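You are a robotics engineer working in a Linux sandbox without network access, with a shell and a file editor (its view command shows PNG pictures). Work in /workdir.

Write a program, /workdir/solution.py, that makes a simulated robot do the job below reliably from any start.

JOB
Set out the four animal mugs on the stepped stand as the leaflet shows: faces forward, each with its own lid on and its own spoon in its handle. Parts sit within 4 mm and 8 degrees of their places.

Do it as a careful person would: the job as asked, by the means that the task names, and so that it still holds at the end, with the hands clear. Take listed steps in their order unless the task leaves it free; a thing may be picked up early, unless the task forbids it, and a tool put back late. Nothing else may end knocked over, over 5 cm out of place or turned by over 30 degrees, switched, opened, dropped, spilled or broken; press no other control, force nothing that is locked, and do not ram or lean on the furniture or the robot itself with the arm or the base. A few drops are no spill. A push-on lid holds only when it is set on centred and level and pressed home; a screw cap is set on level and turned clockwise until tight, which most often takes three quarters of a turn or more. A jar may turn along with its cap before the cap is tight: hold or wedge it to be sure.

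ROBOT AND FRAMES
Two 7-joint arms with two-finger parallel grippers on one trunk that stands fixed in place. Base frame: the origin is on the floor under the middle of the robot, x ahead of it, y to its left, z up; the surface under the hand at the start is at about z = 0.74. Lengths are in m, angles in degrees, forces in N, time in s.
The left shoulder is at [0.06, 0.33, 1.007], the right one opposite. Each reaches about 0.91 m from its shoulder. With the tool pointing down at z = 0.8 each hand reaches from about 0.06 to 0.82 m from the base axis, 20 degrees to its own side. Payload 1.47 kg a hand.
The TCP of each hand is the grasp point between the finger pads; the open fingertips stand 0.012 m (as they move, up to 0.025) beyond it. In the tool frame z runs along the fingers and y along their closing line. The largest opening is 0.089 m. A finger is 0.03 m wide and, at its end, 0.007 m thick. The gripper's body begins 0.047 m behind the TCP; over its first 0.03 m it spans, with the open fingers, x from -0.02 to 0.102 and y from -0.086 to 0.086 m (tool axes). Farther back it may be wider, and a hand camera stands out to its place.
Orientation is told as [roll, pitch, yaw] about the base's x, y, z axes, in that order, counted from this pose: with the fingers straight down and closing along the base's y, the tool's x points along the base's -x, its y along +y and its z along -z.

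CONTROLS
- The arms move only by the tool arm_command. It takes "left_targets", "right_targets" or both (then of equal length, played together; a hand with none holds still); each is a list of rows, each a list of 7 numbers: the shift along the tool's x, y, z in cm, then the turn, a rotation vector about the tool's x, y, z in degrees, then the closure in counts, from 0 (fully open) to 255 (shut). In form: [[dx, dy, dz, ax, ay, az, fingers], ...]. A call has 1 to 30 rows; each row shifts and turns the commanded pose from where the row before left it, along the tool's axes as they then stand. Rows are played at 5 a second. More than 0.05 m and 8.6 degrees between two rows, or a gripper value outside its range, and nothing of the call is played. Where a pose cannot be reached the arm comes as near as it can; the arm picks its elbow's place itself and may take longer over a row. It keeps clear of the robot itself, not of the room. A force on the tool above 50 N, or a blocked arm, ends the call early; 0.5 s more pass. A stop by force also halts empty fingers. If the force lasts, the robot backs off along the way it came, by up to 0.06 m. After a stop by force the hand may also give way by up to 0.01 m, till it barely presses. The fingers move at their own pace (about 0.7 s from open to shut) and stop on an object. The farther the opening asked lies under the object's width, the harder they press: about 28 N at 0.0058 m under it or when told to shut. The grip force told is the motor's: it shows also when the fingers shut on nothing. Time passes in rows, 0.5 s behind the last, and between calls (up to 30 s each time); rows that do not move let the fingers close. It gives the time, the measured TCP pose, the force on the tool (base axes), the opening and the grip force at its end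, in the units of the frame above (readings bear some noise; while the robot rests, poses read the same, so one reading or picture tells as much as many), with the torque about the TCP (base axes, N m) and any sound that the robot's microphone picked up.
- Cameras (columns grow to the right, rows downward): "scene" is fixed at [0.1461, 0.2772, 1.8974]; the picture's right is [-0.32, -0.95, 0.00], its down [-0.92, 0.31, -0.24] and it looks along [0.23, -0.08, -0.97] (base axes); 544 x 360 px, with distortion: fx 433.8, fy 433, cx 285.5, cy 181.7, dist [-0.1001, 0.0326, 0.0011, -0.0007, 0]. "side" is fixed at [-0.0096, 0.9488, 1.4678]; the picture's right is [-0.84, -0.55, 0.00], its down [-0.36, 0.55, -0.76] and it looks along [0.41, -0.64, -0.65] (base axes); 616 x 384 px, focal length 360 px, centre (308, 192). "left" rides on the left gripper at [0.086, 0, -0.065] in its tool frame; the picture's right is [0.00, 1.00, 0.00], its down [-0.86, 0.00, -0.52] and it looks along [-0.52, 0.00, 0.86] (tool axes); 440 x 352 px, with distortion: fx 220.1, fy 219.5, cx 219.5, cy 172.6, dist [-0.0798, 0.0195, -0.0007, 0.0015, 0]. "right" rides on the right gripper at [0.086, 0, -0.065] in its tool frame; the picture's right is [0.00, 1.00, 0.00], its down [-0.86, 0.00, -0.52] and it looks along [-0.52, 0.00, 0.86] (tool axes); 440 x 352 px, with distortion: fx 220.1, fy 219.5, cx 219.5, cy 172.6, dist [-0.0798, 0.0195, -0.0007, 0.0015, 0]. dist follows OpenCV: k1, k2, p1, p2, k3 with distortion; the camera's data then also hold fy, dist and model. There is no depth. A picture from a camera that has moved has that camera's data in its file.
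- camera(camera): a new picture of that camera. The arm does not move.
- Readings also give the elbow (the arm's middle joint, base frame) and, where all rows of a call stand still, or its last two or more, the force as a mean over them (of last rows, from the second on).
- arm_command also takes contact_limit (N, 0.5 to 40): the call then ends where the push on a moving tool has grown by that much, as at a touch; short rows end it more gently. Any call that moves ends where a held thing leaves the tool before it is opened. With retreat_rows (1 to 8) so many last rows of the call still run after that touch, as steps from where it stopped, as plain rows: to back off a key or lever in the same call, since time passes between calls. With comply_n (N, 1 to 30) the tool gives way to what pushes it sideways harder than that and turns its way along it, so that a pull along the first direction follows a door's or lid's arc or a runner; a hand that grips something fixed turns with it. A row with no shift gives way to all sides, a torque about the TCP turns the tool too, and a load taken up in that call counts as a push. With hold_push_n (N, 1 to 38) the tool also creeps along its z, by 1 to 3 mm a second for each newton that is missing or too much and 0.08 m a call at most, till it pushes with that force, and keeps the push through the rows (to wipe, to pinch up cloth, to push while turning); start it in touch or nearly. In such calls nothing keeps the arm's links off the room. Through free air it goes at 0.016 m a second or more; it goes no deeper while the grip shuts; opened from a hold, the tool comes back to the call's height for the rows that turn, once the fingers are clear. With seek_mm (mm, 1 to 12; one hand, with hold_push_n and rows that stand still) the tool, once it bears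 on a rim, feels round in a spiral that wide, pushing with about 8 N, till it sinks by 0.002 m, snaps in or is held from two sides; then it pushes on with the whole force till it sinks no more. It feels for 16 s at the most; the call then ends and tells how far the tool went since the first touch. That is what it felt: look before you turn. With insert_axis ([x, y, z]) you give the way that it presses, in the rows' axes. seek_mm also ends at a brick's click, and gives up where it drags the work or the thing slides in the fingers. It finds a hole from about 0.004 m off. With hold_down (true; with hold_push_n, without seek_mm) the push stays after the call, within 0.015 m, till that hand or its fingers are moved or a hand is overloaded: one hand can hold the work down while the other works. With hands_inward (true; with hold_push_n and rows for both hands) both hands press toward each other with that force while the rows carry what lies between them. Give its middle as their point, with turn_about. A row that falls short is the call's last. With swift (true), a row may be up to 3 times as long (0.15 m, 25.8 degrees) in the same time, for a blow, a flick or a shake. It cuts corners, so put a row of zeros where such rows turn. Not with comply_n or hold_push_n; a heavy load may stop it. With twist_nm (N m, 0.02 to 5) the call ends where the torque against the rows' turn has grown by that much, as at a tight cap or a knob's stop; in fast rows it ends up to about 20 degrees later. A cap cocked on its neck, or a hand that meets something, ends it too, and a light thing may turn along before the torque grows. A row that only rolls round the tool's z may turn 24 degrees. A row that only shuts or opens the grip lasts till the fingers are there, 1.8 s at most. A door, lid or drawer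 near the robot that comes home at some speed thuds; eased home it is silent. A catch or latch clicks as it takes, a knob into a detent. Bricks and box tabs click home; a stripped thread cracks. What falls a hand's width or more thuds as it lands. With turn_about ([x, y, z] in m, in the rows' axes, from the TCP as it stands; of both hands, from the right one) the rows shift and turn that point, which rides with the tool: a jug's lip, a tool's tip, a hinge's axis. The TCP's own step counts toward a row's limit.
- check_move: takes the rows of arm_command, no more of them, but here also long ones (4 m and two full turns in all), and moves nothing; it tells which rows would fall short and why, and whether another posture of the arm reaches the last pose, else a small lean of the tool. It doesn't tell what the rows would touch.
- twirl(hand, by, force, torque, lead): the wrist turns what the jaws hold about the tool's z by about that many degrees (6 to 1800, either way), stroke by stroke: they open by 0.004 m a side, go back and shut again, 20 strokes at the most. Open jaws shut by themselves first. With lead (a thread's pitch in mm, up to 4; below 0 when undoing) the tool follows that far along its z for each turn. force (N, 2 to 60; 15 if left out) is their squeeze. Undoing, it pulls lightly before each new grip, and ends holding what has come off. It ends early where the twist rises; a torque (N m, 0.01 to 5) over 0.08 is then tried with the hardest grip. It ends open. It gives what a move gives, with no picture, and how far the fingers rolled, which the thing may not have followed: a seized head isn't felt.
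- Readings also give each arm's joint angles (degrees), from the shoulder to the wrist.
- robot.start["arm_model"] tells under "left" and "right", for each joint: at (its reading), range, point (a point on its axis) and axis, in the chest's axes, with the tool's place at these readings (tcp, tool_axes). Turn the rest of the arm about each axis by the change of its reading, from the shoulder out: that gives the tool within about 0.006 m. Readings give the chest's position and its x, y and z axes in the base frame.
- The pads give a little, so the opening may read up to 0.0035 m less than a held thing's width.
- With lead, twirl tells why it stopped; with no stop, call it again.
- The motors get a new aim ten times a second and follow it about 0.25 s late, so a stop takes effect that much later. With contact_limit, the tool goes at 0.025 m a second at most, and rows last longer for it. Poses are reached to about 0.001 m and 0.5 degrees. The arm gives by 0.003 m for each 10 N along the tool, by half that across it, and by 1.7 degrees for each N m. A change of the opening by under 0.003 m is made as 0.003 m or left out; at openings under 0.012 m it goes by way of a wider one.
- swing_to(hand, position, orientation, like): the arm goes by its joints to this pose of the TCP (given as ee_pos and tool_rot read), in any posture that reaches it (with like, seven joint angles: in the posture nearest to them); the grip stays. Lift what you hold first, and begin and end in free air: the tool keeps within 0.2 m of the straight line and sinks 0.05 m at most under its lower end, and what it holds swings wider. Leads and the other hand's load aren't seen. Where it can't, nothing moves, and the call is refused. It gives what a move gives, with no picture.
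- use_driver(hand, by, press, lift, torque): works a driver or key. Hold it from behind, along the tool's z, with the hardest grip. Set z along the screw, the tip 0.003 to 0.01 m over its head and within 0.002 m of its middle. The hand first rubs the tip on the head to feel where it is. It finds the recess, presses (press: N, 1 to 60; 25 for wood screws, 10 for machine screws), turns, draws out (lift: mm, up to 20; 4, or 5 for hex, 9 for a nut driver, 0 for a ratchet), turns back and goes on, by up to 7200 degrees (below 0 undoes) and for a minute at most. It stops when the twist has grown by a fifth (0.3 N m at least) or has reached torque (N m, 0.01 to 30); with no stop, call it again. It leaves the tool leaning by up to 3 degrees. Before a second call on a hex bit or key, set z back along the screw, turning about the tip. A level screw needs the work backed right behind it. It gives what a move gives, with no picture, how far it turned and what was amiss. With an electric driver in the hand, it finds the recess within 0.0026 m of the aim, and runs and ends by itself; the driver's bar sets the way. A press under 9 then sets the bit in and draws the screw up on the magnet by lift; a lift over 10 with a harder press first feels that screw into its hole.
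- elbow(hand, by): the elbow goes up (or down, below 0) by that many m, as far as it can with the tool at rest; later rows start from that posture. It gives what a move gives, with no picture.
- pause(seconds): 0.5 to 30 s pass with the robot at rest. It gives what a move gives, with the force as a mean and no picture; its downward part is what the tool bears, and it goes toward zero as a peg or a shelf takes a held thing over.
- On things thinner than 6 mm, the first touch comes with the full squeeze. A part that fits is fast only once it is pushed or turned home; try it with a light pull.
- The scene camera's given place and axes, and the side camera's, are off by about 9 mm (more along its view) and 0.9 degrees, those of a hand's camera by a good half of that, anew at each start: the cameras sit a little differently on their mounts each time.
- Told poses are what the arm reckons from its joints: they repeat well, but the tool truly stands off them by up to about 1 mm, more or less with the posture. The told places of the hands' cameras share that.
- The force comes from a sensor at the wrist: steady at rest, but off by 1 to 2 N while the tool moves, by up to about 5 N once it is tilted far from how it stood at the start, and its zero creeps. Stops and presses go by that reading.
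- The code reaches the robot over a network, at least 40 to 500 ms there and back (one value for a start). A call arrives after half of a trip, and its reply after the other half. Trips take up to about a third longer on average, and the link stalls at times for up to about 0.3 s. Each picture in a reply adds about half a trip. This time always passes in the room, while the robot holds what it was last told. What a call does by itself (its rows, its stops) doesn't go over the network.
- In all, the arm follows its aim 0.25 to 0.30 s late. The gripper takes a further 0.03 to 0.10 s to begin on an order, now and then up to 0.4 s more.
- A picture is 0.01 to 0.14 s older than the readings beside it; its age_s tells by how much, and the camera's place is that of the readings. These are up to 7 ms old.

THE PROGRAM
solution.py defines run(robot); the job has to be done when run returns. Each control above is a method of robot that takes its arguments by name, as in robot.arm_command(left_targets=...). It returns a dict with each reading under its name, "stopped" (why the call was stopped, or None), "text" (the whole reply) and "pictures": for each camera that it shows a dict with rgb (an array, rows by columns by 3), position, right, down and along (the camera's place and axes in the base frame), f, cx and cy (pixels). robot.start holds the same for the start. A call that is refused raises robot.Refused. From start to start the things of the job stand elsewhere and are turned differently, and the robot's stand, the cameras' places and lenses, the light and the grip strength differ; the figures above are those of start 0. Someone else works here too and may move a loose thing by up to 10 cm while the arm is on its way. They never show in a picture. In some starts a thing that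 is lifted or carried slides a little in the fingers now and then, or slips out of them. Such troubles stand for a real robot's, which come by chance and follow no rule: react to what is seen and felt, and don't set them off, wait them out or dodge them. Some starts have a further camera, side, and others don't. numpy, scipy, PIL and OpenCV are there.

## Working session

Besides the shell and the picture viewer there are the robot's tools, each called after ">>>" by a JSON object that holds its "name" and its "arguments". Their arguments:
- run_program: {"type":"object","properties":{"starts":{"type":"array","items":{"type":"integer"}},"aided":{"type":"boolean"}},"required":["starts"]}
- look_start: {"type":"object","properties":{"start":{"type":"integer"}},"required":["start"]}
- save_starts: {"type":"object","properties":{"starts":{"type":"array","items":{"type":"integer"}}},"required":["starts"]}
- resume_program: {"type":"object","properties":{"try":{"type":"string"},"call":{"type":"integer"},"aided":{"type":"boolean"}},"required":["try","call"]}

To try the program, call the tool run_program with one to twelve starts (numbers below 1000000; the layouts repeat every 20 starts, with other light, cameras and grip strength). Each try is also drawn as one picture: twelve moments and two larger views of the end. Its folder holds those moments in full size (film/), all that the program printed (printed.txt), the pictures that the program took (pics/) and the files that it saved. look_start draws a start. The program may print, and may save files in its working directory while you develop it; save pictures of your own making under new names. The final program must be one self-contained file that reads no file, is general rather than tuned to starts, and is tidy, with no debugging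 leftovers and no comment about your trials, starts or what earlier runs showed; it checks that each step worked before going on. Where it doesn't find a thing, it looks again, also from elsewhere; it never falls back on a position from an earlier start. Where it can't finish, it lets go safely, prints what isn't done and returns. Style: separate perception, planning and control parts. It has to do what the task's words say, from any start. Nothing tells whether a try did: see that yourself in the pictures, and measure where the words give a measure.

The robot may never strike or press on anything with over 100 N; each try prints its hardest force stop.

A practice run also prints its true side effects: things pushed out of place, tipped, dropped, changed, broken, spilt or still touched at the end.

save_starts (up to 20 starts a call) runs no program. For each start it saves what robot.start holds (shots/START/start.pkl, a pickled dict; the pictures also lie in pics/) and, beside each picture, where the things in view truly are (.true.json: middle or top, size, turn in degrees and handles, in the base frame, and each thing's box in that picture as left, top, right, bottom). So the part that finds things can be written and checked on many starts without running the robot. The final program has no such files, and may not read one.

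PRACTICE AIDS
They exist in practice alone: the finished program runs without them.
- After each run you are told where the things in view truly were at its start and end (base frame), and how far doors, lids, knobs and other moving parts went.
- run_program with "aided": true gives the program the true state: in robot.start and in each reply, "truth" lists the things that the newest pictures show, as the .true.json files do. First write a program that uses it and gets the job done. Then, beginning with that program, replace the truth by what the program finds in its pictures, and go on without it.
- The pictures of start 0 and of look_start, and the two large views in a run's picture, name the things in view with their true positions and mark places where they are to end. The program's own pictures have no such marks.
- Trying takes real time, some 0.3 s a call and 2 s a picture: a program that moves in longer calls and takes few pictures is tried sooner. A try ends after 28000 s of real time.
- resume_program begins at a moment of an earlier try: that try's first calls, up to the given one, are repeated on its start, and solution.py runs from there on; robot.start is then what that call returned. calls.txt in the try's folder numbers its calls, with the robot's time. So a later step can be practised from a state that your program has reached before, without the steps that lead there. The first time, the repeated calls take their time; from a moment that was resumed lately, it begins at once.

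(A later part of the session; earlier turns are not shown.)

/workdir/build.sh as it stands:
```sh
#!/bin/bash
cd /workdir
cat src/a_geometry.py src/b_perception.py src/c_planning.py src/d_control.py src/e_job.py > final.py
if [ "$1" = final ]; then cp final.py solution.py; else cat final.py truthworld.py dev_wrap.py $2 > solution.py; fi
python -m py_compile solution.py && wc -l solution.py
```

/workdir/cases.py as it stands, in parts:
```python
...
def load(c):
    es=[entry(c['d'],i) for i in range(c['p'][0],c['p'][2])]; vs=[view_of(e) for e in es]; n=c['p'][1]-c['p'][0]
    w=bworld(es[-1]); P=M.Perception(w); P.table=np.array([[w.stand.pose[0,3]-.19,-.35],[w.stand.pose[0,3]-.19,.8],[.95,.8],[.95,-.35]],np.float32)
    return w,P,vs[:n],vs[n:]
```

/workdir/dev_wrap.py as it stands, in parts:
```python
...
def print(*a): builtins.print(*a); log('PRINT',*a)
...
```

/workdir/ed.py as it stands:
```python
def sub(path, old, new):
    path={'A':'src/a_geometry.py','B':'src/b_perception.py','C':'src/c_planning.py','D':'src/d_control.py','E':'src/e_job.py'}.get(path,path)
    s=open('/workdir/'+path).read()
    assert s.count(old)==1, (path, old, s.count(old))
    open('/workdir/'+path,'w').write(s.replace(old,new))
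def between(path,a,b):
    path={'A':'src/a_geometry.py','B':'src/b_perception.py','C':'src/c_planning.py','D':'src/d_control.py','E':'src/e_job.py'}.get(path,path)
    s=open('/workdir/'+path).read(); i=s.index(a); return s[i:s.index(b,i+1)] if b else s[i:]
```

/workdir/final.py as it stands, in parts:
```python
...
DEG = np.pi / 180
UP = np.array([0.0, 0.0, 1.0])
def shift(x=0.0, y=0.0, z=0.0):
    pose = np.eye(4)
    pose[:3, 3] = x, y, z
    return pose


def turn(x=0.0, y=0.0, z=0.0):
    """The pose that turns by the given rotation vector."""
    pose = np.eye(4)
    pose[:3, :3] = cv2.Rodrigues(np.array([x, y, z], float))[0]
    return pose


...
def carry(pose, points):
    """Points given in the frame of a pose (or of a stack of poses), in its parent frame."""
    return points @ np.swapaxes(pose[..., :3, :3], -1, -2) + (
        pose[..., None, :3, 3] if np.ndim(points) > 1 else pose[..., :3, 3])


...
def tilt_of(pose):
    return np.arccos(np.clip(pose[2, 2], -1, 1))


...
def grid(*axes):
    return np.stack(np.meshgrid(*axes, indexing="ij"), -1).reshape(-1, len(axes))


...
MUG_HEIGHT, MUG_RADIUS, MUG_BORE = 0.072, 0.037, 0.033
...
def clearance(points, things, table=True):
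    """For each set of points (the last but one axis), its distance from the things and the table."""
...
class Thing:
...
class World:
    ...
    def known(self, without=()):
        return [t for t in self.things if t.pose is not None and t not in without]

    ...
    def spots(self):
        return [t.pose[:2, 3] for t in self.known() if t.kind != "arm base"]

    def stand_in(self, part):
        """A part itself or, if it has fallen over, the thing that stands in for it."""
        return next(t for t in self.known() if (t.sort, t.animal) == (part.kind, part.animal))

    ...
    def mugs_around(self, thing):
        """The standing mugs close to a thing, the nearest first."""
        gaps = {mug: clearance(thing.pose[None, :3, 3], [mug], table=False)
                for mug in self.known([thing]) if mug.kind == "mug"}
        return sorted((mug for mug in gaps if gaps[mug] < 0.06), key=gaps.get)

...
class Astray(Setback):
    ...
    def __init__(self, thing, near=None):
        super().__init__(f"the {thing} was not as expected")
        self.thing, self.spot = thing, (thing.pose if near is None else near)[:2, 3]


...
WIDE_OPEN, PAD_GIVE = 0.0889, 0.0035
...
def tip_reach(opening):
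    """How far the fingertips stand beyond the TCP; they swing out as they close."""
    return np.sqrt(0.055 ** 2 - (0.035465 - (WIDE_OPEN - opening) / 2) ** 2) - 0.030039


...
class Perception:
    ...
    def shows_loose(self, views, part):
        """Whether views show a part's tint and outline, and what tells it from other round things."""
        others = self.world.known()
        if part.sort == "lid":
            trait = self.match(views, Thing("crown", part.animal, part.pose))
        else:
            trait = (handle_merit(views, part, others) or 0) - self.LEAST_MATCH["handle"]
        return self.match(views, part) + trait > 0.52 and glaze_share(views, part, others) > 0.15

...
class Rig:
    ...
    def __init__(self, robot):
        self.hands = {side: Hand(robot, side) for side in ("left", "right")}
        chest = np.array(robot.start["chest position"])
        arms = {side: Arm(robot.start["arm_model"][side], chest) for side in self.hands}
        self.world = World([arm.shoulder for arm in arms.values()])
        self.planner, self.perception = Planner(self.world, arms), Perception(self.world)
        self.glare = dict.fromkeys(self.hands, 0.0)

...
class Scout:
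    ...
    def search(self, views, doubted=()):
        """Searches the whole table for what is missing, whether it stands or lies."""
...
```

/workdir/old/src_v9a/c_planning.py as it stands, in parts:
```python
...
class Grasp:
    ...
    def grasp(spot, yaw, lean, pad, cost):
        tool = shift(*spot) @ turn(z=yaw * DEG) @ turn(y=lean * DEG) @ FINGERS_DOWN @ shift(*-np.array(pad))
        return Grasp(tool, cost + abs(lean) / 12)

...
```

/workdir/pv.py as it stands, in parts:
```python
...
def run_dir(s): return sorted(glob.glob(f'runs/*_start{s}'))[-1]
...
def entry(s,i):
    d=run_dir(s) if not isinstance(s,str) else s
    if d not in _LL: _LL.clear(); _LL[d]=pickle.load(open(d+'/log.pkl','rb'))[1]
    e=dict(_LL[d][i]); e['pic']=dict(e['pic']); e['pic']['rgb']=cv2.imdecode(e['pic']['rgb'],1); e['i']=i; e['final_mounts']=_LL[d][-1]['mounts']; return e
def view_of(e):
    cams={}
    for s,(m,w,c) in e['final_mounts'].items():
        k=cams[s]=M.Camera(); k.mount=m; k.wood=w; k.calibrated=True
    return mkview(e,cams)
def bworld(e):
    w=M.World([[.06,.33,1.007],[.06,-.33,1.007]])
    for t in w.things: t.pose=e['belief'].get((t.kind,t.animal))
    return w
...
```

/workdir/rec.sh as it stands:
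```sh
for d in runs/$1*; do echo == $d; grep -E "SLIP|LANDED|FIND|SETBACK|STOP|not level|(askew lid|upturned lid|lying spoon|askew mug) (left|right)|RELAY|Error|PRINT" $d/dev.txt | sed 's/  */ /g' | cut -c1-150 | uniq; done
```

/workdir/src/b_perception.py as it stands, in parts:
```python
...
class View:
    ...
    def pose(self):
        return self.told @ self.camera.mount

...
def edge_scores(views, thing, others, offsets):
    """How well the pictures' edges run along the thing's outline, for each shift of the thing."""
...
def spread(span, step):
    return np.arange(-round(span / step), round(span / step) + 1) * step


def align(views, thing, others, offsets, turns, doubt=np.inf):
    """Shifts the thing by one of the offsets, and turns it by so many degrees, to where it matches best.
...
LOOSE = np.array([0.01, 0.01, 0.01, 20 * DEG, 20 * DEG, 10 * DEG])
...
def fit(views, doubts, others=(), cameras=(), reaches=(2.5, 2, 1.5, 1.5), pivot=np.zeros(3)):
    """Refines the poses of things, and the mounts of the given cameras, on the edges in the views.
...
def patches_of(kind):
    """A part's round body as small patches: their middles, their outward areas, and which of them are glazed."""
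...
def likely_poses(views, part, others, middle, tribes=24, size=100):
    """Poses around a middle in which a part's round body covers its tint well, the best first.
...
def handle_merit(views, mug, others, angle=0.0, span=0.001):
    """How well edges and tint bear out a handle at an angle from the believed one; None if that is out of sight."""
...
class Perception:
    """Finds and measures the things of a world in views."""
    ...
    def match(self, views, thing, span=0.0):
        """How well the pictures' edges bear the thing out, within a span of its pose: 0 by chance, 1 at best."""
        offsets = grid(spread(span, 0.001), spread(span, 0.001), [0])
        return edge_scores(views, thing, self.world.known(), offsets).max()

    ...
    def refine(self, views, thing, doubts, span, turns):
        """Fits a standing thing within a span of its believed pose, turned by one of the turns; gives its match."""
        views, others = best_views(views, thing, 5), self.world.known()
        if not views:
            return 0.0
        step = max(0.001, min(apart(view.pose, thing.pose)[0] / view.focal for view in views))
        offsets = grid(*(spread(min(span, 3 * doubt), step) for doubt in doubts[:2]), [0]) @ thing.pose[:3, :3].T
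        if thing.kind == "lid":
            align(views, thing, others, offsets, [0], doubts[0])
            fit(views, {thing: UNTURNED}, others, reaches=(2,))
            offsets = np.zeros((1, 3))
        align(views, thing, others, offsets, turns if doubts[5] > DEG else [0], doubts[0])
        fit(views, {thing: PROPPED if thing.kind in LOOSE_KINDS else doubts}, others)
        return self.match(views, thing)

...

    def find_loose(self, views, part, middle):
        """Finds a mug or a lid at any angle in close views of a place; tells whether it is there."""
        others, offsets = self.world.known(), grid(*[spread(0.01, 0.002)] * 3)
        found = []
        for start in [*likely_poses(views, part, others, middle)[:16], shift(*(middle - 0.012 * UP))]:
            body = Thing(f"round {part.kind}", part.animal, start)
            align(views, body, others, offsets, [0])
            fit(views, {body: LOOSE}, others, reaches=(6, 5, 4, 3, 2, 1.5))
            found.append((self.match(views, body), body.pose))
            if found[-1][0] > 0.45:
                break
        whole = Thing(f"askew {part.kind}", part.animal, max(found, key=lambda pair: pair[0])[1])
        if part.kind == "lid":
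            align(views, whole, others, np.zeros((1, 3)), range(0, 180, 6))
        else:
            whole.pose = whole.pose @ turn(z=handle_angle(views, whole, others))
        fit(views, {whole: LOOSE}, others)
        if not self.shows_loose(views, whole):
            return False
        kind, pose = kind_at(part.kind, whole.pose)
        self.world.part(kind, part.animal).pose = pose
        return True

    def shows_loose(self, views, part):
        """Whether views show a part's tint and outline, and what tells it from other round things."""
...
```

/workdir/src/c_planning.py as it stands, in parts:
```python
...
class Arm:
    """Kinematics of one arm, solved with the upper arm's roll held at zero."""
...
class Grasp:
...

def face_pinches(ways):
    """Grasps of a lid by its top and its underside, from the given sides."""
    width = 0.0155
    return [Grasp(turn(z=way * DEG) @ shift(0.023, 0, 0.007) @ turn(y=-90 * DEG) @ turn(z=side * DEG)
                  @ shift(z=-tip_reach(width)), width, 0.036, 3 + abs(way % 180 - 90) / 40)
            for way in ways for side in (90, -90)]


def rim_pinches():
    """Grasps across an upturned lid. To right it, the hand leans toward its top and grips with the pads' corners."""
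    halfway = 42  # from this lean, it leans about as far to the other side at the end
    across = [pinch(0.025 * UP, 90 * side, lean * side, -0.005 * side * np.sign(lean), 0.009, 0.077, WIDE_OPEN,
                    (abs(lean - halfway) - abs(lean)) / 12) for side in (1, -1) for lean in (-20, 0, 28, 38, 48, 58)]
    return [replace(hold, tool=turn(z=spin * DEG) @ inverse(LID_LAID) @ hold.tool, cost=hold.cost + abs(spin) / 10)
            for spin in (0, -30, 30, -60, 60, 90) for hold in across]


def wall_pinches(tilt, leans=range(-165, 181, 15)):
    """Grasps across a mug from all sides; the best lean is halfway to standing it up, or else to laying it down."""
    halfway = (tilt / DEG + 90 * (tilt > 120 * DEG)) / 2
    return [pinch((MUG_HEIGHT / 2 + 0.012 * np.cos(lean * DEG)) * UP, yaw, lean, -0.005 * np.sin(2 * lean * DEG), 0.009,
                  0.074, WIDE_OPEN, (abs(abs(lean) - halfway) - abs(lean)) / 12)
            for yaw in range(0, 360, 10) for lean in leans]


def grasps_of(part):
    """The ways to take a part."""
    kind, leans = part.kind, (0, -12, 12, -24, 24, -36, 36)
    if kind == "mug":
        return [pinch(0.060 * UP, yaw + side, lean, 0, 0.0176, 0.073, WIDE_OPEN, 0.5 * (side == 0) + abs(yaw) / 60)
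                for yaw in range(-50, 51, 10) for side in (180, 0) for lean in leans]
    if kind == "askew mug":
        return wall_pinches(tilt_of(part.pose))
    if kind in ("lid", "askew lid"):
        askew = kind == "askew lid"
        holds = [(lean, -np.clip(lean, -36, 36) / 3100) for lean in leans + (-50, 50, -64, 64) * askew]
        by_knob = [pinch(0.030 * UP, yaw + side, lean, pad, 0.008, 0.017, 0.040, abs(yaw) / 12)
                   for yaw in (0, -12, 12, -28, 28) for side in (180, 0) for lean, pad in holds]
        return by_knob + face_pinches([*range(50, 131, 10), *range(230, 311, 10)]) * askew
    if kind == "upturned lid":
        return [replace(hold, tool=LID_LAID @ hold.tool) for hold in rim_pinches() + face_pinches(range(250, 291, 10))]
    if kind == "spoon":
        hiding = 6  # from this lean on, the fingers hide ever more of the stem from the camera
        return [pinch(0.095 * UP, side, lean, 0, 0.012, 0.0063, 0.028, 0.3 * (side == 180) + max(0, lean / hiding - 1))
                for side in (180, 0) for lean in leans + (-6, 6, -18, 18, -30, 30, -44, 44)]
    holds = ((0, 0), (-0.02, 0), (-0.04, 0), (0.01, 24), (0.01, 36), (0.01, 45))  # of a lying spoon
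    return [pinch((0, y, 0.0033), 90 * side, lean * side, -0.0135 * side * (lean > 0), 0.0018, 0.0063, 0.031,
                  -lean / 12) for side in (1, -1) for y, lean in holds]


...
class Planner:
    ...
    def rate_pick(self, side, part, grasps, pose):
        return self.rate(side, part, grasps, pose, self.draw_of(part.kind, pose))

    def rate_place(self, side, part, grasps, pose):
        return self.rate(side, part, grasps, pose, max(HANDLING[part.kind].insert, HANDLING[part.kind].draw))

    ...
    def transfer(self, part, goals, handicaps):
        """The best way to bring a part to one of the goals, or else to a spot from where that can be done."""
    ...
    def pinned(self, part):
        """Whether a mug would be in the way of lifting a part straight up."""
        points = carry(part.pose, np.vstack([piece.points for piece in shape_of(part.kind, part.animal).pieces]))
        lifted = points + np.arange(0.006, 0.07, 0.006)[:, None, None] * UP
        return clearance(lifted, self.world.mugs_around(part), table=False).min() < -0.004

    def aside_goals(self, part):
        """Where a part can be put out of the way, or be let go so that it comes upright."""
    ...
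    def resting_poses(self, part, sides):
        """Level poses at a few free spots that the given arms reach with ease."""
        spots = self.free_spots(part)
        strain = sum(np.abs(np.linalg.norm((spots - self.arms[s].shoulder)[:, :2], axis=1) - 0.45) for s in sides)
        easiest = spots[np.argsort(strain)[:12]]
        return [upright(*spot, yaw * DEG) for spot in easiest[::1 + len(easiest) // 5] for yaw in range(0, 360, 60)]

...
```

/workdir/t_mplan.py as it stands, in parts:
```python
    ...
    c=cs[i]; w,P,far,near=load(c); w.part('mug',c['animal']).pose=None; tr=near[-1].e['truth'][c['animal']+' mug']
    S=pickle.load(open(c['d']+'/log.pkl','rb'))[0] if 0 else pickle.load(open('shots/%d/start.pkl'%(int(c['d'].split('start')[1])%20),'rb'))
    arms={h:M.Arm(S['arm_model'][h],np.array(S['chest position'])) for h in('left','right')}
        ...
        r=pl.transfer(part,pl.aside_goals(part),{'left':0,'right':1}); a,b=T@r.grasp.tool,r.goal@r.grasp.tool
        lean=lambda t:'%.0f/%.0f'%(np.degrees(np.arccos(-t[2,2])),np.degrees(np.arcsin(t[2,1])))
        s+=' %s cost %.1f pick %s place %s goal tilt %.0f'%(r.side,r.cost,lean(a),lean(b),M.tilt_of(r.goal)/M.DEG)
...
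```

View /workdir/v/x.png

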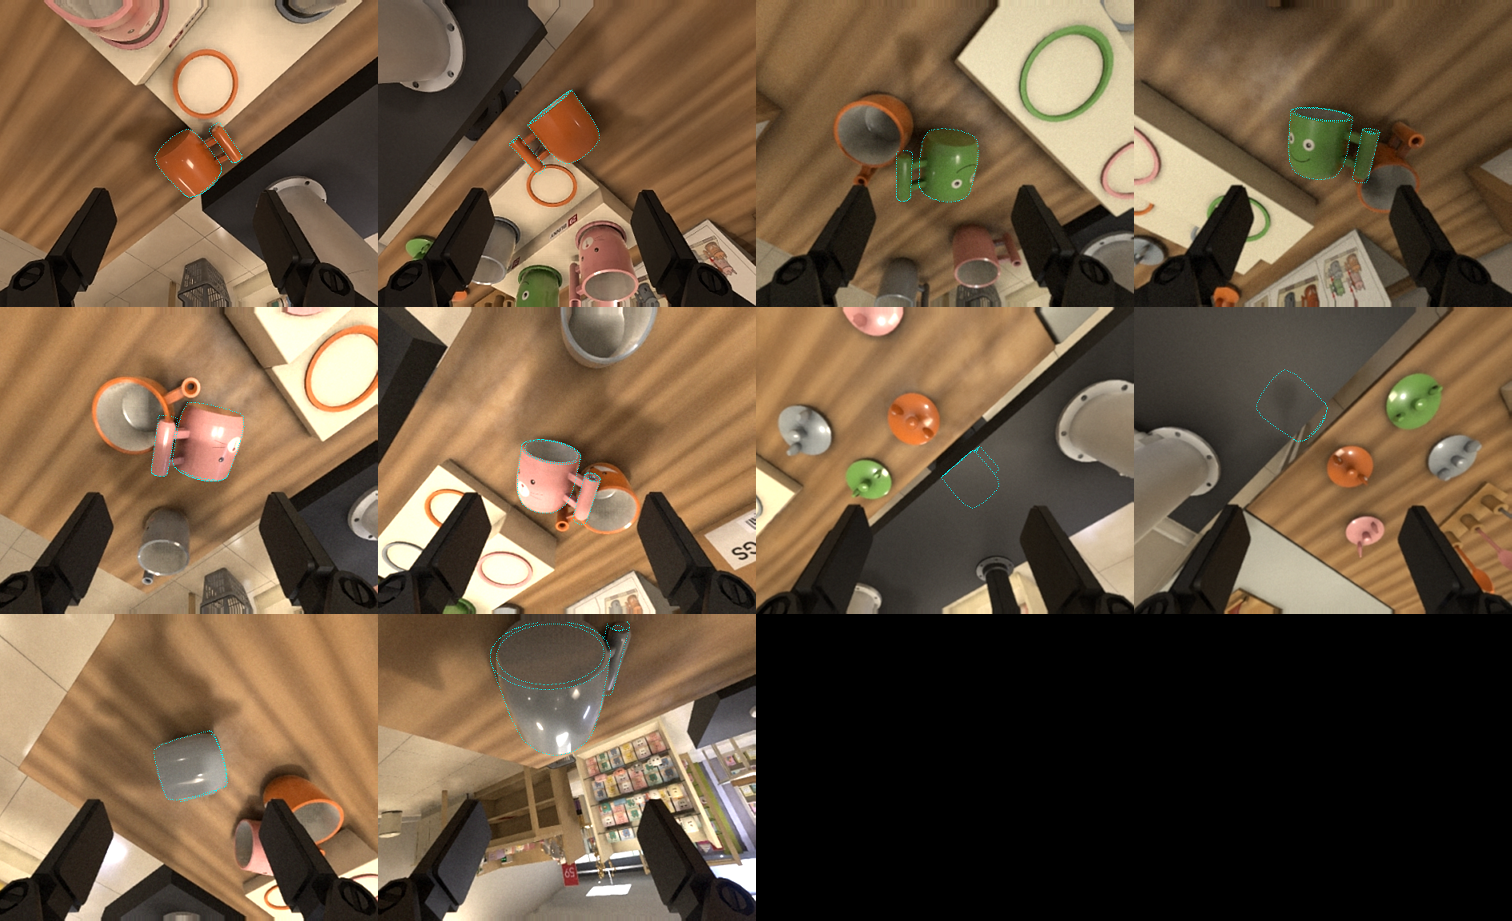

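```bash
cd /workdir && python - <<'EOF'
from ed import *
sub('C', between('C','def face_pinches','def rim_pinches'), '''def end_pinches(way, radius, heights, opening, cost):
    """Grasps of a part by its top and its underside, from one side, with the fingertips in to a radius."""
    width = heights[1] - heights[0]
    return [Grasp(turn(z=way * DEG) @ shift(radius, 0, np.mean(heights)) @ turn(y=-90 * DEG) @ turn(z=side * DEG)
                  @ shift(z=-tip_reach(width)), width, opening, cost) for side in (90, -90)]


def face_pinches(ways):
    """Grasps of a lid by its faces, best between its ears."""
    return [hold for way in ways
            for hold in end_pinches(way, 0.023, (-0.00075, 0.01475), 0.036, 3 + abs(way % 180 - 90) / 40)]


''')
sub('C','''        return wall_pinches(tilt_of(part.pose))
''','''        return wall_pinches(tilt_of(part.pose)) + [
            hold for way in range(0, 360, 15) for hold in end_pinches(way, 0.012, (0, MUG_HEIGHT), WIDE_OPEN, 4)]
''')
sub('B', between('B','        others, offsets = self.world.known(), grid(*[spread(0.01, 0.002)] * 3)','        if part.kind == "lid":\n            align(views, whole'), '''        others, found = self.world.known(), []
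        for start in [*likely_poses(views, part, others, middle)[:16], shift(*(middle - 0.012 * UP))]:
            found.append(self.fit_round(views, part, start))
            if part.kind == "mug":  # its outline is nearly the same end for end
                found.append(self.fit_round(views, part, found[-1][1] @ shift(z=MUG_HEIGHT) @ turn(x=np.pi)))
            if max(match for match, _ in found) > 0.45:
                break
        whole = Thing(f"askew {part.kind}", part.animal, max(found, key=lambda pair: pair[0])[1])
''')
sub('B','''    def find_loose(self, views, part, middle):''','''    def fit_round(self, views, part, start):
        """Fits the round body of a part from a rough pose; gives its match and its pose."""
        body, others = Thing(f"round {part.kind}", part.animal, start), self.world.known()
        align(views, body, others, grid(*[spread(0.01, 0.002)] * 3), [0])
        fit(views, {body: LOOSE}, others, reaches=(6, 5, 4, 3, 2, 1.5))
        return self.match(views, body), body.pose

    def find_loose(self, views, part, middle):''')
sub('B','''        align(views, thing, others, offsets, turns if doubts[5] > DEG else [0], doubts[0])
''','''        turns = turns if doubts[5] > DEG and thing.kind != "askew mug" else [0]
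        align(views, thing, others, offsets, turns, doubts[0])
''')
EOF
cat > t_x.py <<'EOF'
from pv import *
import re
todo=[]
for d in sorted(glob.glob('runs/047*')):
    seen=set()
    for l in open(d+'/dev.txt'):
        m=re.search(r'p(\d+) FIND_LOOSE (\w+) mug at\[(.*?)\] (no|\w+)',l)
        if m:
            key=(m[2],tuple((np.array(m[3].split(),float)/60).round()))
            if key not in seen: todo.append((d,int(m[1]),m[2],np.array(m[3].split(),float)/1000))
            seen.add(key)
for d,p,a,mid in todo[int(sys.argv[1])::2]:
    es=[entry(d,i) for i in range(p-3,p+1)]; es=[e for e in es if 'find_loose' in e['tag']]; vs=[view_of(e) for e in es]; w=bworld(es[-1]); P=M.Perception(w); tr=es[-1]['truth'][a+' mug']
    s=f"{d[-3:]} p{p} {a} off{1000*np.linalg.norm(mid-tr['centre']):.0f}"; got=[]
    P.shows_loose=lambda v,t: got.append(t) or M.Perception.shows_loose(P,v,t)
    ok=P.find_loose(vs,w.part('mug',a),mid); t=got[0]; T=t.pose; o=w.known([w.part('askew mug',a),w.part('mug',a)])
    s+=f" {ok} m{M.edge_scores(vs,t,o,np.zeros((1,3)))[0]:.2f} h{M.handle_merit(vs,t,o) or 0:.2f} gap{1000*M.clearance(M.carry(T,M.patches_of('mug')[0]),o):.0f} d{1000*np.linalg.norm(M.carry(T,np.array([.0175,0,.036]))-tr['centre']):.0f}"
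    if ok and w.stand_in(w.part('mug',a)).kind!='mug':
        S=pickle.load(open('shots/%d/start.pkl'%(int(d[-3:])%20),'rb')); arms={h:M.Arm(S['arm_model'][h],np.array(S['chest position'])) for h in('left','right')}
        part=w.part('askew mug',a); w.first_spots=bworld(entry(d,18)).spots(); pl=M.Planner(w,arms)
        try:
            r=pl.transfer(part,pl.aside_goals(part),{'left':0,'right':1}); lean=lambda t:'%.0f/%.0f'%(np.degrees(np.arccos(-t[2,2])),np.degrees(np.arcsin(t[2,1])))
            s+=' cost %.0f %s pick %s place %s to %.0f'%(r.cost,'END' if r.grasp.width<.073 else '',lean(T@r.grasp.tool),lean(r.goal@r.grasp.tool),M.tilt_of(r.goal)/M.DEG)
        except M.Setback as e: s+=' '+str(e)[:14]+(' pinned' if pl.pinned(part) else '')
    print(s,flush=True)
EOF
export OMP_NUM_THREADS=1 OPENBLAS_NUM_THREADS=1; timeout 550 python t_x.py 0 > o1.txt 2>&1 & timeout 550 python t_x.py 1 > o2.txt 2>&1; wait; cat o1.txt o2.txt | sort | tail -32
```

```text
460 p32 bunny off51 True m0.64 h0.81 gap4 d1 cost 0  pick 0/0 place 0/0 to 0
460 p58 fox off22 True m0.56 h0.54 gap-1 d1 cost 23 END pick 27/2 place 11/-0 to 90
460 p70 fox off33 True m0.58 h0.52 gap-0 d1 cost 23 END pick 27/2 place 11/-0 to 90
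461 p27 frog off26 True m0.52 h0.70 gap0 d1 cost 23 END pick 23/1 place 41/-0 to 90
461 p37 bunny off21 True m0.63 h0.67 gap-0 d1 cost 23 END pick 3/1 place 4/-0 to 90
461 p55 bunny off20 True m0.59 h0.64 gap-1 d1 cost 4  pick 48/-14 place 45/0 to 0
461 p75 koala off37 True m0.61 h0.57 gap-0 d0 cost 23 END pick 31/-1 place 41/0 to 90
462 p35 bunny off37 True m0.62 h0.78 gap0 d1 cost 25 END pick 12/-1 place 56/0 to 90
462 p45 koala off18 True m0.55 h0.56 gap-1 d0 cost 6  pick 49/-16 place 45/0 to 0
462 p49 koala off51 True m0.53 h0.50 gap-0 d1 cost 5  pick 49/-15 place 45/0 to 0
462 p53 koala off85 True m0.56 h0.59 gap-1 d0 cost 6  pick 49/-17 place 45/0 to 0
462 p67 koala off19 True m0.54 h0.50 gap-1 d0 cost 4  pick 33/-13 place 60/0 to 0
463 p27 frog off38 True m0.61 h0.78 gap4 d0 cost 0  pick 0/-0 place 0/0 to 0
463 p48 bunny off37 True m0.60 h0.58 gap-1 d1 cost 23  pick 60/-0 place 33/14 to 90
463 p60 bunny off30 True m0.63 h0.56 gap-1 d1 cost 4  pick 33/-14 place 60/0 to 0
463 p87 fox off15 True m0.57 h0.63 gap-2 d2 cost 23  pick 45/0 place 47/-14 to 90
463 p99 fox off28 True m0.57 h0.50 gap-0 d1 cost 3  pick 34/-13 place 60/0 to 0
464 p42 koala off471 False m0.17 h0.33 gap-16 d462
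464 p46 koala off800 True m0.35 h0.42 gap-32 d802 cost 24 END pick 22/-21 place 34/0 to 90
464 p56 fox off33 False m0.63 h0.00 gap1 d22
464 p60 fox off37 True m0.55 h0.51 gap-0 d1 cost 3  pick 34/-13 place 60/0 to 0
464 p83 koala off1009 True m0.33 h0.42 gap-29 d1063 cost 24 END pick 15/14 place 11/0 to 90
464 p87 koala off1030 False m0.33 h0.41 gap-21 d1078
464 p91 koala off999 False m0.30 h0.29 gap-49 d1062
464 p95 koala off1047 True m0.34 h0.42 gap-32 d1074 cost 25 END pick 17/16 place 11/0 to 90
465 p27 frog off19 True m0.51 h0.54 gap-1 d2 cost 4  pick 28/-14 place 60/0 to 0
```

```bash
cd /workdir && python - <<'EOF'
from ed import *
sub('B','''(handle_merit(views, part, others) or 0) - self.LEAST_MATCH["handle"]''','''(handle_merit(views, part, others) or 0) - 0.33''')
EOF
grep -q PATIENCE dev_slip.py || echo "Job.PATIENCE=7" >> dev_slip.py; ./build.sh dev dev_slip.py; awk 'length>120' final.py; rm -rf old/src_v10a; cp -r src old/src_v10a
```

```text
2563 solution.py
```

>>> {"name": "run_program", "arguments": {"starts": [460,461,462], "aided": true}}

```text
start 460: the program ran to its end; ended at 1359 s after 680 calls; force stops 0; side effects: none; picture: runs/048_start460/film.png
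truly, at the start (base frame, m): stepped mug stand middle [0.39, 0.209, 0.773], turned -89.0 degrees; bunny mug middle [0.286, 0.487, 0.776], turned -118.0 degrees; bunny lid middle [0.303, -0.253, 0.762], turned 124.0 degrees; pink china spoon middle [0.489, -0.064, 0.803], turned -90.0 degrees; frog mug middle [0.587, 0.589, 0.776], turned 134.0 degrees; frog lid middle [0.262, -0.033, 0.758], turned -83.0 degrees; green china spoon middle [0.489, -0.168, 0.803], turned -90.0 degrees; fox mug middle [0.445, 0.481, 0.776], turned -123.0 degrees; fox lid middle [0.387, -0.134, 0.758], turned -82.0 degrees; orange china spoon middle [0.489, -0.116, 0.803], turned -90.0 degrees; koala mug middle [0.333, 0.696, 0.776], turned -18.0 degrees; koala lid middle [0.655, -0.025, 0.758], turned -176.0 degrees; grey china spoon middle [0.489, -0.012, 0.803], turned -90.0 degrees; spoon block middle [0.49, -0.09, 0.758], turned -90.0 degrees; mug display leaflet middle [0.734, 0.259, 0.873], turned -84.0 degrees
truly, at the end (base frame, m): stepped mug stand middle [0.39, 0.209, 0.773], turned -89.0 degrees; bunny mug middle [0.449, 0.288, 0.838], turned -89.0 degrees; bunny lid middle [0.303, -0.253, 0.762], turned 124.0 degrees; pink china spoon middle [0.489, -0.064, 0.803], turned -90.0 degrees; frog mug middle [0.451, 0.133, 0.838], turned -89.0 degrees; frog lid middle [0.262, -0.033, 0.758], turned -83.0 degrees; green china spoon middle [0.489, -0.168, 0.803], turned -90.0 degrees; fox mug middle [0.333, 0.286, 0.8], turned -89.0 degrees; fox lid middle [0.387, -0.134, 0.758], turned -82.0 degrees; orange china spoon middle [0.489, -0.116, 0.803], turned -90.0 degrees; koala mug middle [0.337, 0.13, 0.8], turned -89.0 degrees; koala lid middle [0.655, -0.025, 0.758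], turned -176.0 degrees; grey china spoon middle [0.489, -0.012, 0.803], turned -90.0 degrees; red glass pane middle [0.355, -0.645, 0.794], turned -90.0 degrees; red glass pane middle [0.355, -0.725, 0.794], turned -90.0 degrees; red glass pane middle [0.355, -0.805, 0.794], turned -90.0 degrees
All parts are in their places.

start 461: the program ran to its end; ended at 1299 s after 643 calls; force stops 0; side effects: none; picture: runs/048_start461/film.png
truly, at the start (base frame, m): stepped mug stand middle [0.403, 0.19, 0.773], turned 4.0 degrees; bunny mug middle [0.291, 0.486, 0.776], turned -119.0 degrees; bunny lid middle [0.393, -0.208, 0.762], turned 0.0 degrees; pink china spoon middle [0.488, -0.04, 0.803], turned -93.0 degrees; frog mug middle [0.511, 0.625, 0.776], turned -161.0 degrees; frog lid middle [0.267, -0.025, 0.758], turned -90.0 degrees; green china spoon middle [0.483, -0.144, 0.803], turned -93.0 degrees; fox mug middle [0.547, 0.44, 0.776], turned 109.0 degrees; fox lid middle [0.579, -0.038, 0.758], turned -3.0 degrees; orange china spoon middle [0.485, -0.092, 0.803], turned -93.0 degrees; koala mug middle [0.315, 0.669, 0.776], turned -174.0 degrees; koala lid middle [0.386, -0.018, 0.758], turned -90.0 degrees; grey china spoon middle [0.491, 0.012, 0.803], turned -93.0 degrees; spoon block middle [0.488, -0.066, 0.758], turned -93.0 degrees; mug display leaflet middle [0.737, 0.11, 0.873], turned -90.0 degrees
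truly, at the end (base frame, m): stepped mug stand middle [0.403, 0.19, 0.773], turned 4.0 degrees; bunny mug middle [0.32, 0.245, 0.838], turned 4.0 degrees; bunny lid middle [0.393, -0.208, 0.762], turned 0.0 degrees; pink china spoon middle [0.488, -0.04, 0.803], turned -93.0 degrees; frog mug middle [0.476, 0.256, 0.838], turned 4.0 degrees; frog lid middle [0.267, -0.025, 0.758], turned -90.0 degrees; green china spoon middle [0.483, -0.144, 0.803], turned -93.0 degrees; fox mug middle [0.329, 0.13, 0.8], turned 5.0 degrees; fox lid middle [0.579, -0.038, 0.758], turned -3.0 degrees; orange china spoon middle [0.485, -0.092, 0.803], turned -93.0 degrees; koala mug middle [0.485, 0.141, 0.8], turned 4.0 degrees; koala lid middle [0.386, -0.018, 0.758], turned -90.0 degrees; grey china spoon middle [0.491, 0.012, 0.803], turned -93.0 degrees; red glass pane middle [0.355, -0.645, 0.794], turned -90.0 degrees; red glass pane middle [0.355, -0.725, 0.794], turned -90.0 degrees; teal glass pane middle [0.455, -0.645, 0.794], turned -90.0 degrees
solution.py:2155: UserWarning: Gimbal lock detected. Setting third angle to zero since it is not possible to uniquely determine all angles.
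  transfer = self.planner.transfer(part, goals, handicaps)
All parts are in their places.

start 462: the program ran to its end; ended at 1424 s after 607 calls; force stops 0; side effects: fox mug is still touched; picture: runs/048_start462/film.png
truly, at the start (base frame, m): stepped mug stand middle [0.377, 0.2, 0.773], turned -92.0 degrees; bunny mug middle [0.307, 0.455, 0.776], turned -7.0 degrees; bunny lid middle [0.403, -0.236, 0.762], turned -95.0 degrees; pink china spoon middle [0.546, -0.092, 0.803], turned -82.0 degrees; frog mug middle [0.455, 0.688, 0.776], turned -66.0 degrees; frog lid middle [0.28, -0.033, 0.758], turned -92.0 degrees; green china spoon middle [0.56, -0.195, 0.803], turned -82.0 degrees; fox mug middle [0.452, 0.469, 0.776], turned -110.0 degrees; fox lid middle [0.39, -0.125, 0.758], turned -117.0 degrees; orange china spoon middle [0.553, -0.144, 0.803], turned -82.0 degrees; koala mug middle [0.301, 0.628, 0.776], turned 108.0 degrees; koala lid middle [0.581, 0.08, 0.758], turned -161.0 degrees; grey china spoon middle [0.539, -0.041, 0.803], turned -82.0 degrees; spoon block middle [0.551, -0.118, 0.758], turned -82.0 degrees
truly, at the end (base frame, m): stepped mug stand middle [0.377, 0.199, 0.773], turned -92.0 degrees; bunny mug middle [0.391, 0.455, 0.79], turned 29.0 degrees; bunny lid middle [0.403, -0.236, 0.762], turned -95.0 degrees; pink china spoon middle [0.546, -0.092, 0.803], turned -82.0 degrees; frog mug middle [0.435, 0.12, 0.838], turned -92.0 degrees; frog lid middle [0.28, -0.033, 0.758], turned -92.0 degrees; green china spoon middle [0.56, -0.195, 0.803], turned -82.0 degrees; fox mug middle [0.19, 0.307, 0.778], turned -67.0 degrees; fox lid middle [0.39, -0.125, 0.758], turned -117.0 degrees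; orange china spoon middle [0.553, -0.144, 0.803], turned -82.0 degrees; koala mug middle [0.321, 0.123, 0.8], turned -92.0 degrees; koala lid middle [0.581, 0.08, 0.758], turned -161.0 degrees; grey china spoon middle [0.539, -0.041, 0.803], turned -82.0 degrees; red glass pane middle [0.355, -0.645, 0.794], turned -90.0 degrees; red glass pane middle [0.355, -0.725, 0.794], turned -90.0 degrees; red glass pane middle [0.355, -0.805, 0.794], turned -90.0 degrees
Not in place: the bunny mug (the fingers did not come around the bunny askew mug)
Not in place: the fox mug (no way to take the fox askew mug)
```

```bash
cd /workdir && for s in 460 461; do bash rec.sh 048_start$s | grep -v "^PRINT\|FIND_AGAIN\|not level\|LANDED" | sed 's/ w0.07/ w/; s/grasp\[[^]]*\]//; s/askew mug/am/g; s/the fingers did not come around/NOTAROUND/; s/was not as expected/astray/; s/SETBACK move n[0-9]*//; s/ at\[[^]]*\]//; s/dh\[[^]]*\]//' | cut -c1-70 | tr '\n' ';' | cut -c1-1500; echo; done; grep "bunny askew\|STOP\|SLIP" runs/048_start462/dev.txt | sed 's/  */ /g; s/askew mug/am/g; s/dh\[[^]]*\]//' | cut -c1-130 | sed -n 3,12p;  grep "fox" runs/048_start462/dev.txt | sed 's/  */ /g; s/askew mug/am/g; s/dh\[[^]]*\]//' | grep -v "choose\|missing\|survey\|stand err\||" | cut -c1-130 | head -12
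```

```text
== runs/048_start460;SLIP frog mug n86 p19 [501. 200.2 915.8];  p19: the frog mug astray; n120 p27 FIND_LOOSE frog mug frog am dc[1.1 0.4 0.3]  tilt91;frog am left  w4 cost21.4 t 236.9;  p31: the frog mug astray; n169 p39 FIND_LOOSE frog mug frog am dc[ 0.3 0.7 -0.2]  tilt91;frog am left  w4 cost4.1 t 346.5;  p43: the frog mug astray;SLIP bunny mug n231 p52 [398.3 409.2 891.2];  p52: the bunny mug astray; n264 p60 FIND_LOOSE bunny mug bunny am dc[-0.1 0.4 -0.3]  tilt91;bunny am left  w2 cost22.8 t 525.0;  p64: the bunny mug astray; n312 p72 FIND_LOOSE bunny mug bunny am dc[ 0.3 0.4 -1.2]  tilt91;bunny am left  w4 cost5.4 t 623.6;  p76: the bunny mug astray;SLIP koala mug n375 p85 [458.2 453.7 938.1];  p85: the koala mug astray; n409 p93 FIND_LOOSE koala mug koala am dc[ 0.4 0.1 -0.8]  tilt91;  p93: no way to take the koala am;SLIP fox mug n423 p95 [408.2 382.4 955.7];  p95: the fox mug astray; n457 p103 FIND_LOOSE fox mug fox am dc[ 0.2 -0.4 -2.5]  tilt180;fox am left  w4 cost23.2 t 906.5;  p107: the fox mug astray; n505 p115 FIND_LOOSE fox mug fox am dc[ 21.1 -0. -10. ]  tilt91;fox am left  w4 cost0.9 t 1009.0;  p119: the fox mug astray;koala am left  w4 cost24.1 t 1118.8;  p130: the koala mug astray; n608 p138 FIND_LOOSE koala mug koala am dc[ 0.6 0.2 -0.6]  tilt91;koala am left  w4 cost4.5 t 1218.1;  p142: the koala mug astray;

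== runs/048_start461;SLIP frog mug n87 p19 [526.8 392.2 907.3];  p19: the frog mug astray; n122 p27 FIND_LOOSE frog mug frog am dc[-0.7 -0.2 -0.2]  tilt91;frog am left  w4 cost22.5 t 239.9;  p31: the frog mug astray; n168 p39 FIND_LOOSE frog mug frog am dc[-0.4 0. -0.5]  tilt91;frog am left  w4 cost22.5 t 342.9;  p43: the frog mug astray; n215 p51 FIND_LOOSE frog mug frog am dc[-0.2 0.1 -0. ]  tilt91;frog am left  w4 cost8.3 t 444.9; STOP 221 frog_mug:rescue/put_aside/move/reach_for stopped in row 3 (l;  p53: NOTAROUND the frog am;frog am left  w4 cost25.9 t 479.1;  p57: the frog mug astray; n272 p65 FIND_LOOSE frog mug frog am dc[ 0.1 -0.4 -0.7]  tilt91;frog am left  w4 cost12.0 t 573.7;  p69: the frog mug astray; STOP 307 bunny_mug:move/reach_for stopped in row 2 (left hand): the f;  p73: the bunny mug astray;SLIP bunny mug n332 p77 [336.3 337.3 886.6];  p77: the bunny mug astray; n364 p85 FIND_LOOSE bunny mug bunny am dc[-0.7 0.5 -0.3]  tilt91;bunny am left  w4 cost4.2 t 759.4;  p89: the bunny mug astray;SLIP koala mug n428 p98 [465.3 504.5 898.1];  p98: the koala mug astray; n463 p106 FIND_LOOSE koala mug no; n477 p110 FIND_LOOSE koala mug no; n494 p114 FIND_LOOSE koala mug no; n511 p118 FIND_LOOSE koala mug no;  p129: the frog mug astray;

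 n230 p51 FIND_LOOSE bunny mug at[364. 480. 752.] bunny am dc[-0.7 0.1 0.6]  tilt91
 SETBACK move n230 p51: no way to bring the bunny am to its place
 SETBACK move n230 p51: no way to bring the bunny am to its place
 SETBACK move n230 p51: no way to bring the bunny am to its place
 SETBACK move n230 p51: no way to bring the bunny am to its place
 SETBACK move n230 p51: no way to bring the bunny am to its place
SLIP koala mug n243 p53 [403.2 419.9 931.7]
SLIP fox mug n387 p86 [365.2 325.5 911.7]
bunny am left grasp[ 0. -45. 150.] w0.074 cost4.0 t 974.6
 n428 p94 measure bunny am ok m0.45 d[-0.9 -1.6 -1.2] dc[1.9 2.5 0.4]  tilt91
 n69 p17 shows fox mug ok m0.59 g0.65 err[ 1.2 0.4 -0. 0.1]
 n69 p17 shows fox lid ok m0.55 g0.78 err[ 0.4 0.5 0. -179.6]
 n124 p28 BELIES fox mug FAIL m0.15 err[ 4.9 6.8 -0. -3.9]
 SETBACK move n124 p28: the fox mug was not as expected
 n134 p30 measure fox mug ok m0.64 d[-4.3 -6.5 4. ] err[ 0.2 0.6 -0. 0.1]
 n134 p30 FIND_AGAIN fox mug d[-4.3 -6.5 0. 0. -0. 4. ] err[ 0.2 0.6 -0. 0.1]
 n230 p51 measure fox mug ok m0.65 d[-0.4 -0.5 0.1] err[-0.2 0.1 0. 0.2]
 n277 p61 measure fox mug FAIL m0.22 d[0. 0. 0.] err[-12.5 1.8 16. 2.2] TILT20
 n281 p62 BELIES fox mug FAIL m0.11 err[-12.5 1.8 16. 2.2] TILT20
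 SETBACK move n281 p62: the fox mug was not as expected
 n290 p64 measure fox mug FAIL m0.18 d[0. 0. 0.] err[-12.5 1.8 16. 2.2] TILT20
 n290 p64 FAIL not level fox mug err[ 9.2 0.7 16. -10.4] TILT20
```

```bash
cd /workdir && cat > t_x.py <<'EOF'
from pv import *
d=run_dir(461); S=pickle.load(open('shots/1/start.pkl','rb')); arms={h:M.Arm(S['arm_model'][h],np.array(S['chest position'])) for h in('left','right')}
for p in eval(sys.argv[1]):
    w=bworld(entry(d,p+1)); part=w.part('askew mug','frog'); T=part.pose; w.first_spots=bworld(entry(d,18)).spots(); pl=M.Planner(w,arms)
    G=bworld(entry(d,p-8)).part('askew mug','frog').pose
    az=lambda T:np.degrees(np.arctan2(T[1,2],T[0,2]))
    print(p,'held',G[:3,3].round(3),'az%.0f roll%.0f'%(az(G),np.degrees(np.arcsin(G[2,0]))),'now',T[:3,3].round(3),'az%.0f roll%.0f'%(az(T),np.degrees(np.arcsin(T[2,0]))),'others',[(str(t),t.pose[:2,3].round(2).tolist()) for t in w.mugs_around(part)])
    for nm,X in(('held',G),('now',T)):
      for lean in(30,45,60,-30,-45,-60):
        gs=M.wall_pinches(np.pi/2,(lean,)); c=pl.rate_pick('left',part,gs,X); i=np.argmin(c)
        if np.isfinite(c[i]): print('  ',nm,lean,'yaw',10*i,'pick %.1f'%c[i],'place %.1f'%min(pl.rate_place('left',part,[gs[i]],g)[0] for g in pl.resting_poses(part,['left'])))
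EOF
export OMP_NUM_THREADS=1 OPENBLAS_NUM_THREADS=1; python t_x.py "[39,51,65]" 2>&1 | cut -c1-200
```

```text
39 held [0.48 0.55 0.78] az150 roll-27 now [0.48 0.56 0.78] az151 roll-26 others []
   held -45 yaw 50 pick 3.6 place 2.2
   held -60 yaw 50 pick 0.6 place inf
   now -60 yaw 50 pick 1.3 place inf
51 held [0.48 0.55 0.78] az150 roll-26 now [0.48 0.56 0.78] az150 roll-27 others []
   held -45 yaw 50 pick 3.7 place 2.2
   held -60 yaw 50 pick 0.9 place inf
   now -45 yaw 50 pick 4.1 place 2.2
   now -60 yaw 50 pick 0.6 place inf
65 held [0.45 0.61 0.78] az-90 roll-27 now [0.45 0.61 0.78] az-90 roll-26 others []
   held 60 yaw 230 pick 0.8 place 1.7
   held -45 yaw 50 pick 2.2 place 2.2
   held -60 yaw 50 pick 0.8 place inf
   now 60 yaw 230 pick 1.1 place 1.7
   now -45 yaw 50 pick 2.2 place 2.2
   now -60 yaw 50 pick 1.1 place inf
```

```bash
cd /workdir && ls && cat build.sh && grep -n "rate_pick" src/*.py && grep -n "no way to bring" src/*.py && wc -l src/*.py
```

```text
__pycache__
acc.pkl
anom.py
build.sh
cases.py
chk.py
chk2.py
close.pkl
d1.npy
d1.pkl
d2.npy
d2.pkl
data.py
dbg.pkl
dev_both.py
dev_drop.py
dev_flip.py
dev_flip_data.py
dev_gather.py
dev_job1.py
dev_look.py
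dev_redo.py
dev_slip.py
dev_tip.py
dev_wrap.py
dots.npy
dry.py
dry_a.txt
dry_b.txt
ed.py
end044.txt
explore_base.py
final.py
fing.py
fit_lid.py
fit_mug.py
fit_stand.py
hc0.pkl
hc1.pkl
hs0.pkl
hs1.pkl
kin.py
layouts.pkl
logs.py
loose.py
mount0.npy
mounts.pkl
mounts_ref.pkl
o1.txt
o2.txt
obst.py
odd.py
old
pics
pv.py
rec.sh
runs
s1.txt
s2.txt
shape.json
shape_state.pkl
sheet.py
sheet2.py
sheet3.py
shots
solution.py
sp1.pkl
sp2.pkl
src
start0
t1.py
t_acc.py
t_acc2.py
t_aim.py
t_base.py
t_cal.py
t_close.py
t_det.py
t_diff.py
t_diff2.py
t_dots.py
t_dots2.py
t_drop.py
t_fp.py
t_hc.py
t_hd.py
t_hd2.py
t_hs.py
t_loose.py
t_ls.py
t_lv.py
t_ly.py
t_moved.py
t_mplan.py
t_mug.py
t_nb.py
t_p.py
t_plan.py
t_push.py
t_reg.py
t_rev.py
t_rg.py
t_route.py
t_s0.py
t_shape.py
t_slide.py
t_sp.py
t_sp2.py
t_sp3.py
t_stage.py
t_survey.py
t_tab.py
t_tint.py
t_tr.py
t_v.py
t_v2.py
t_v3.py
t_v4.py
t_v5.py
t_vis.py
t_x.py
t_y.py
truth.py
truthworld.py
v
vis0.py
#!/bin/bash
cd /workdir
cat src/a_geometry.py src/b_perception.py src/c_planning.py src/d_control.py src/e_job.py > final.py
if [ "$1" = final ]; then cp final.py solution.py; else cat final.py truthworld.py dev_wrap.py $2 > solution.py; fi
python -m py_compile solution.py && wc -l solution.py
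src/c_planning.py:260:    def rate_pick(self, side, part, grasps, pose):
src/c_planning.py:285:        picks = {s: own + self.rate_pick(s, part, grasps, part.pose) for s in self.arms}
src/c_planning.py:303:        costs = np.min([self.rate_pick(side, part, grasps, part.pose) for side in self.arms], axis=0)
src/c_planning.py:323:                            if any(self.rate_pick(side, part, righting, pose @ end).min() < 4 for side in self.arms)]
src/c_planning.py:355:                on = places[second][outs] + self.rate_pick(second, part, [grasps[i] for i in outs], pose)
src/c_planning.py:297:            raise Setback(f"no way to bring the {part} to its place")
   355 src/a_geometry.py
   959 src/b_perception.py
   433 src/c_planning.py
   115 src/d_control.py
   536 src/e_job.py
  2398 total
```

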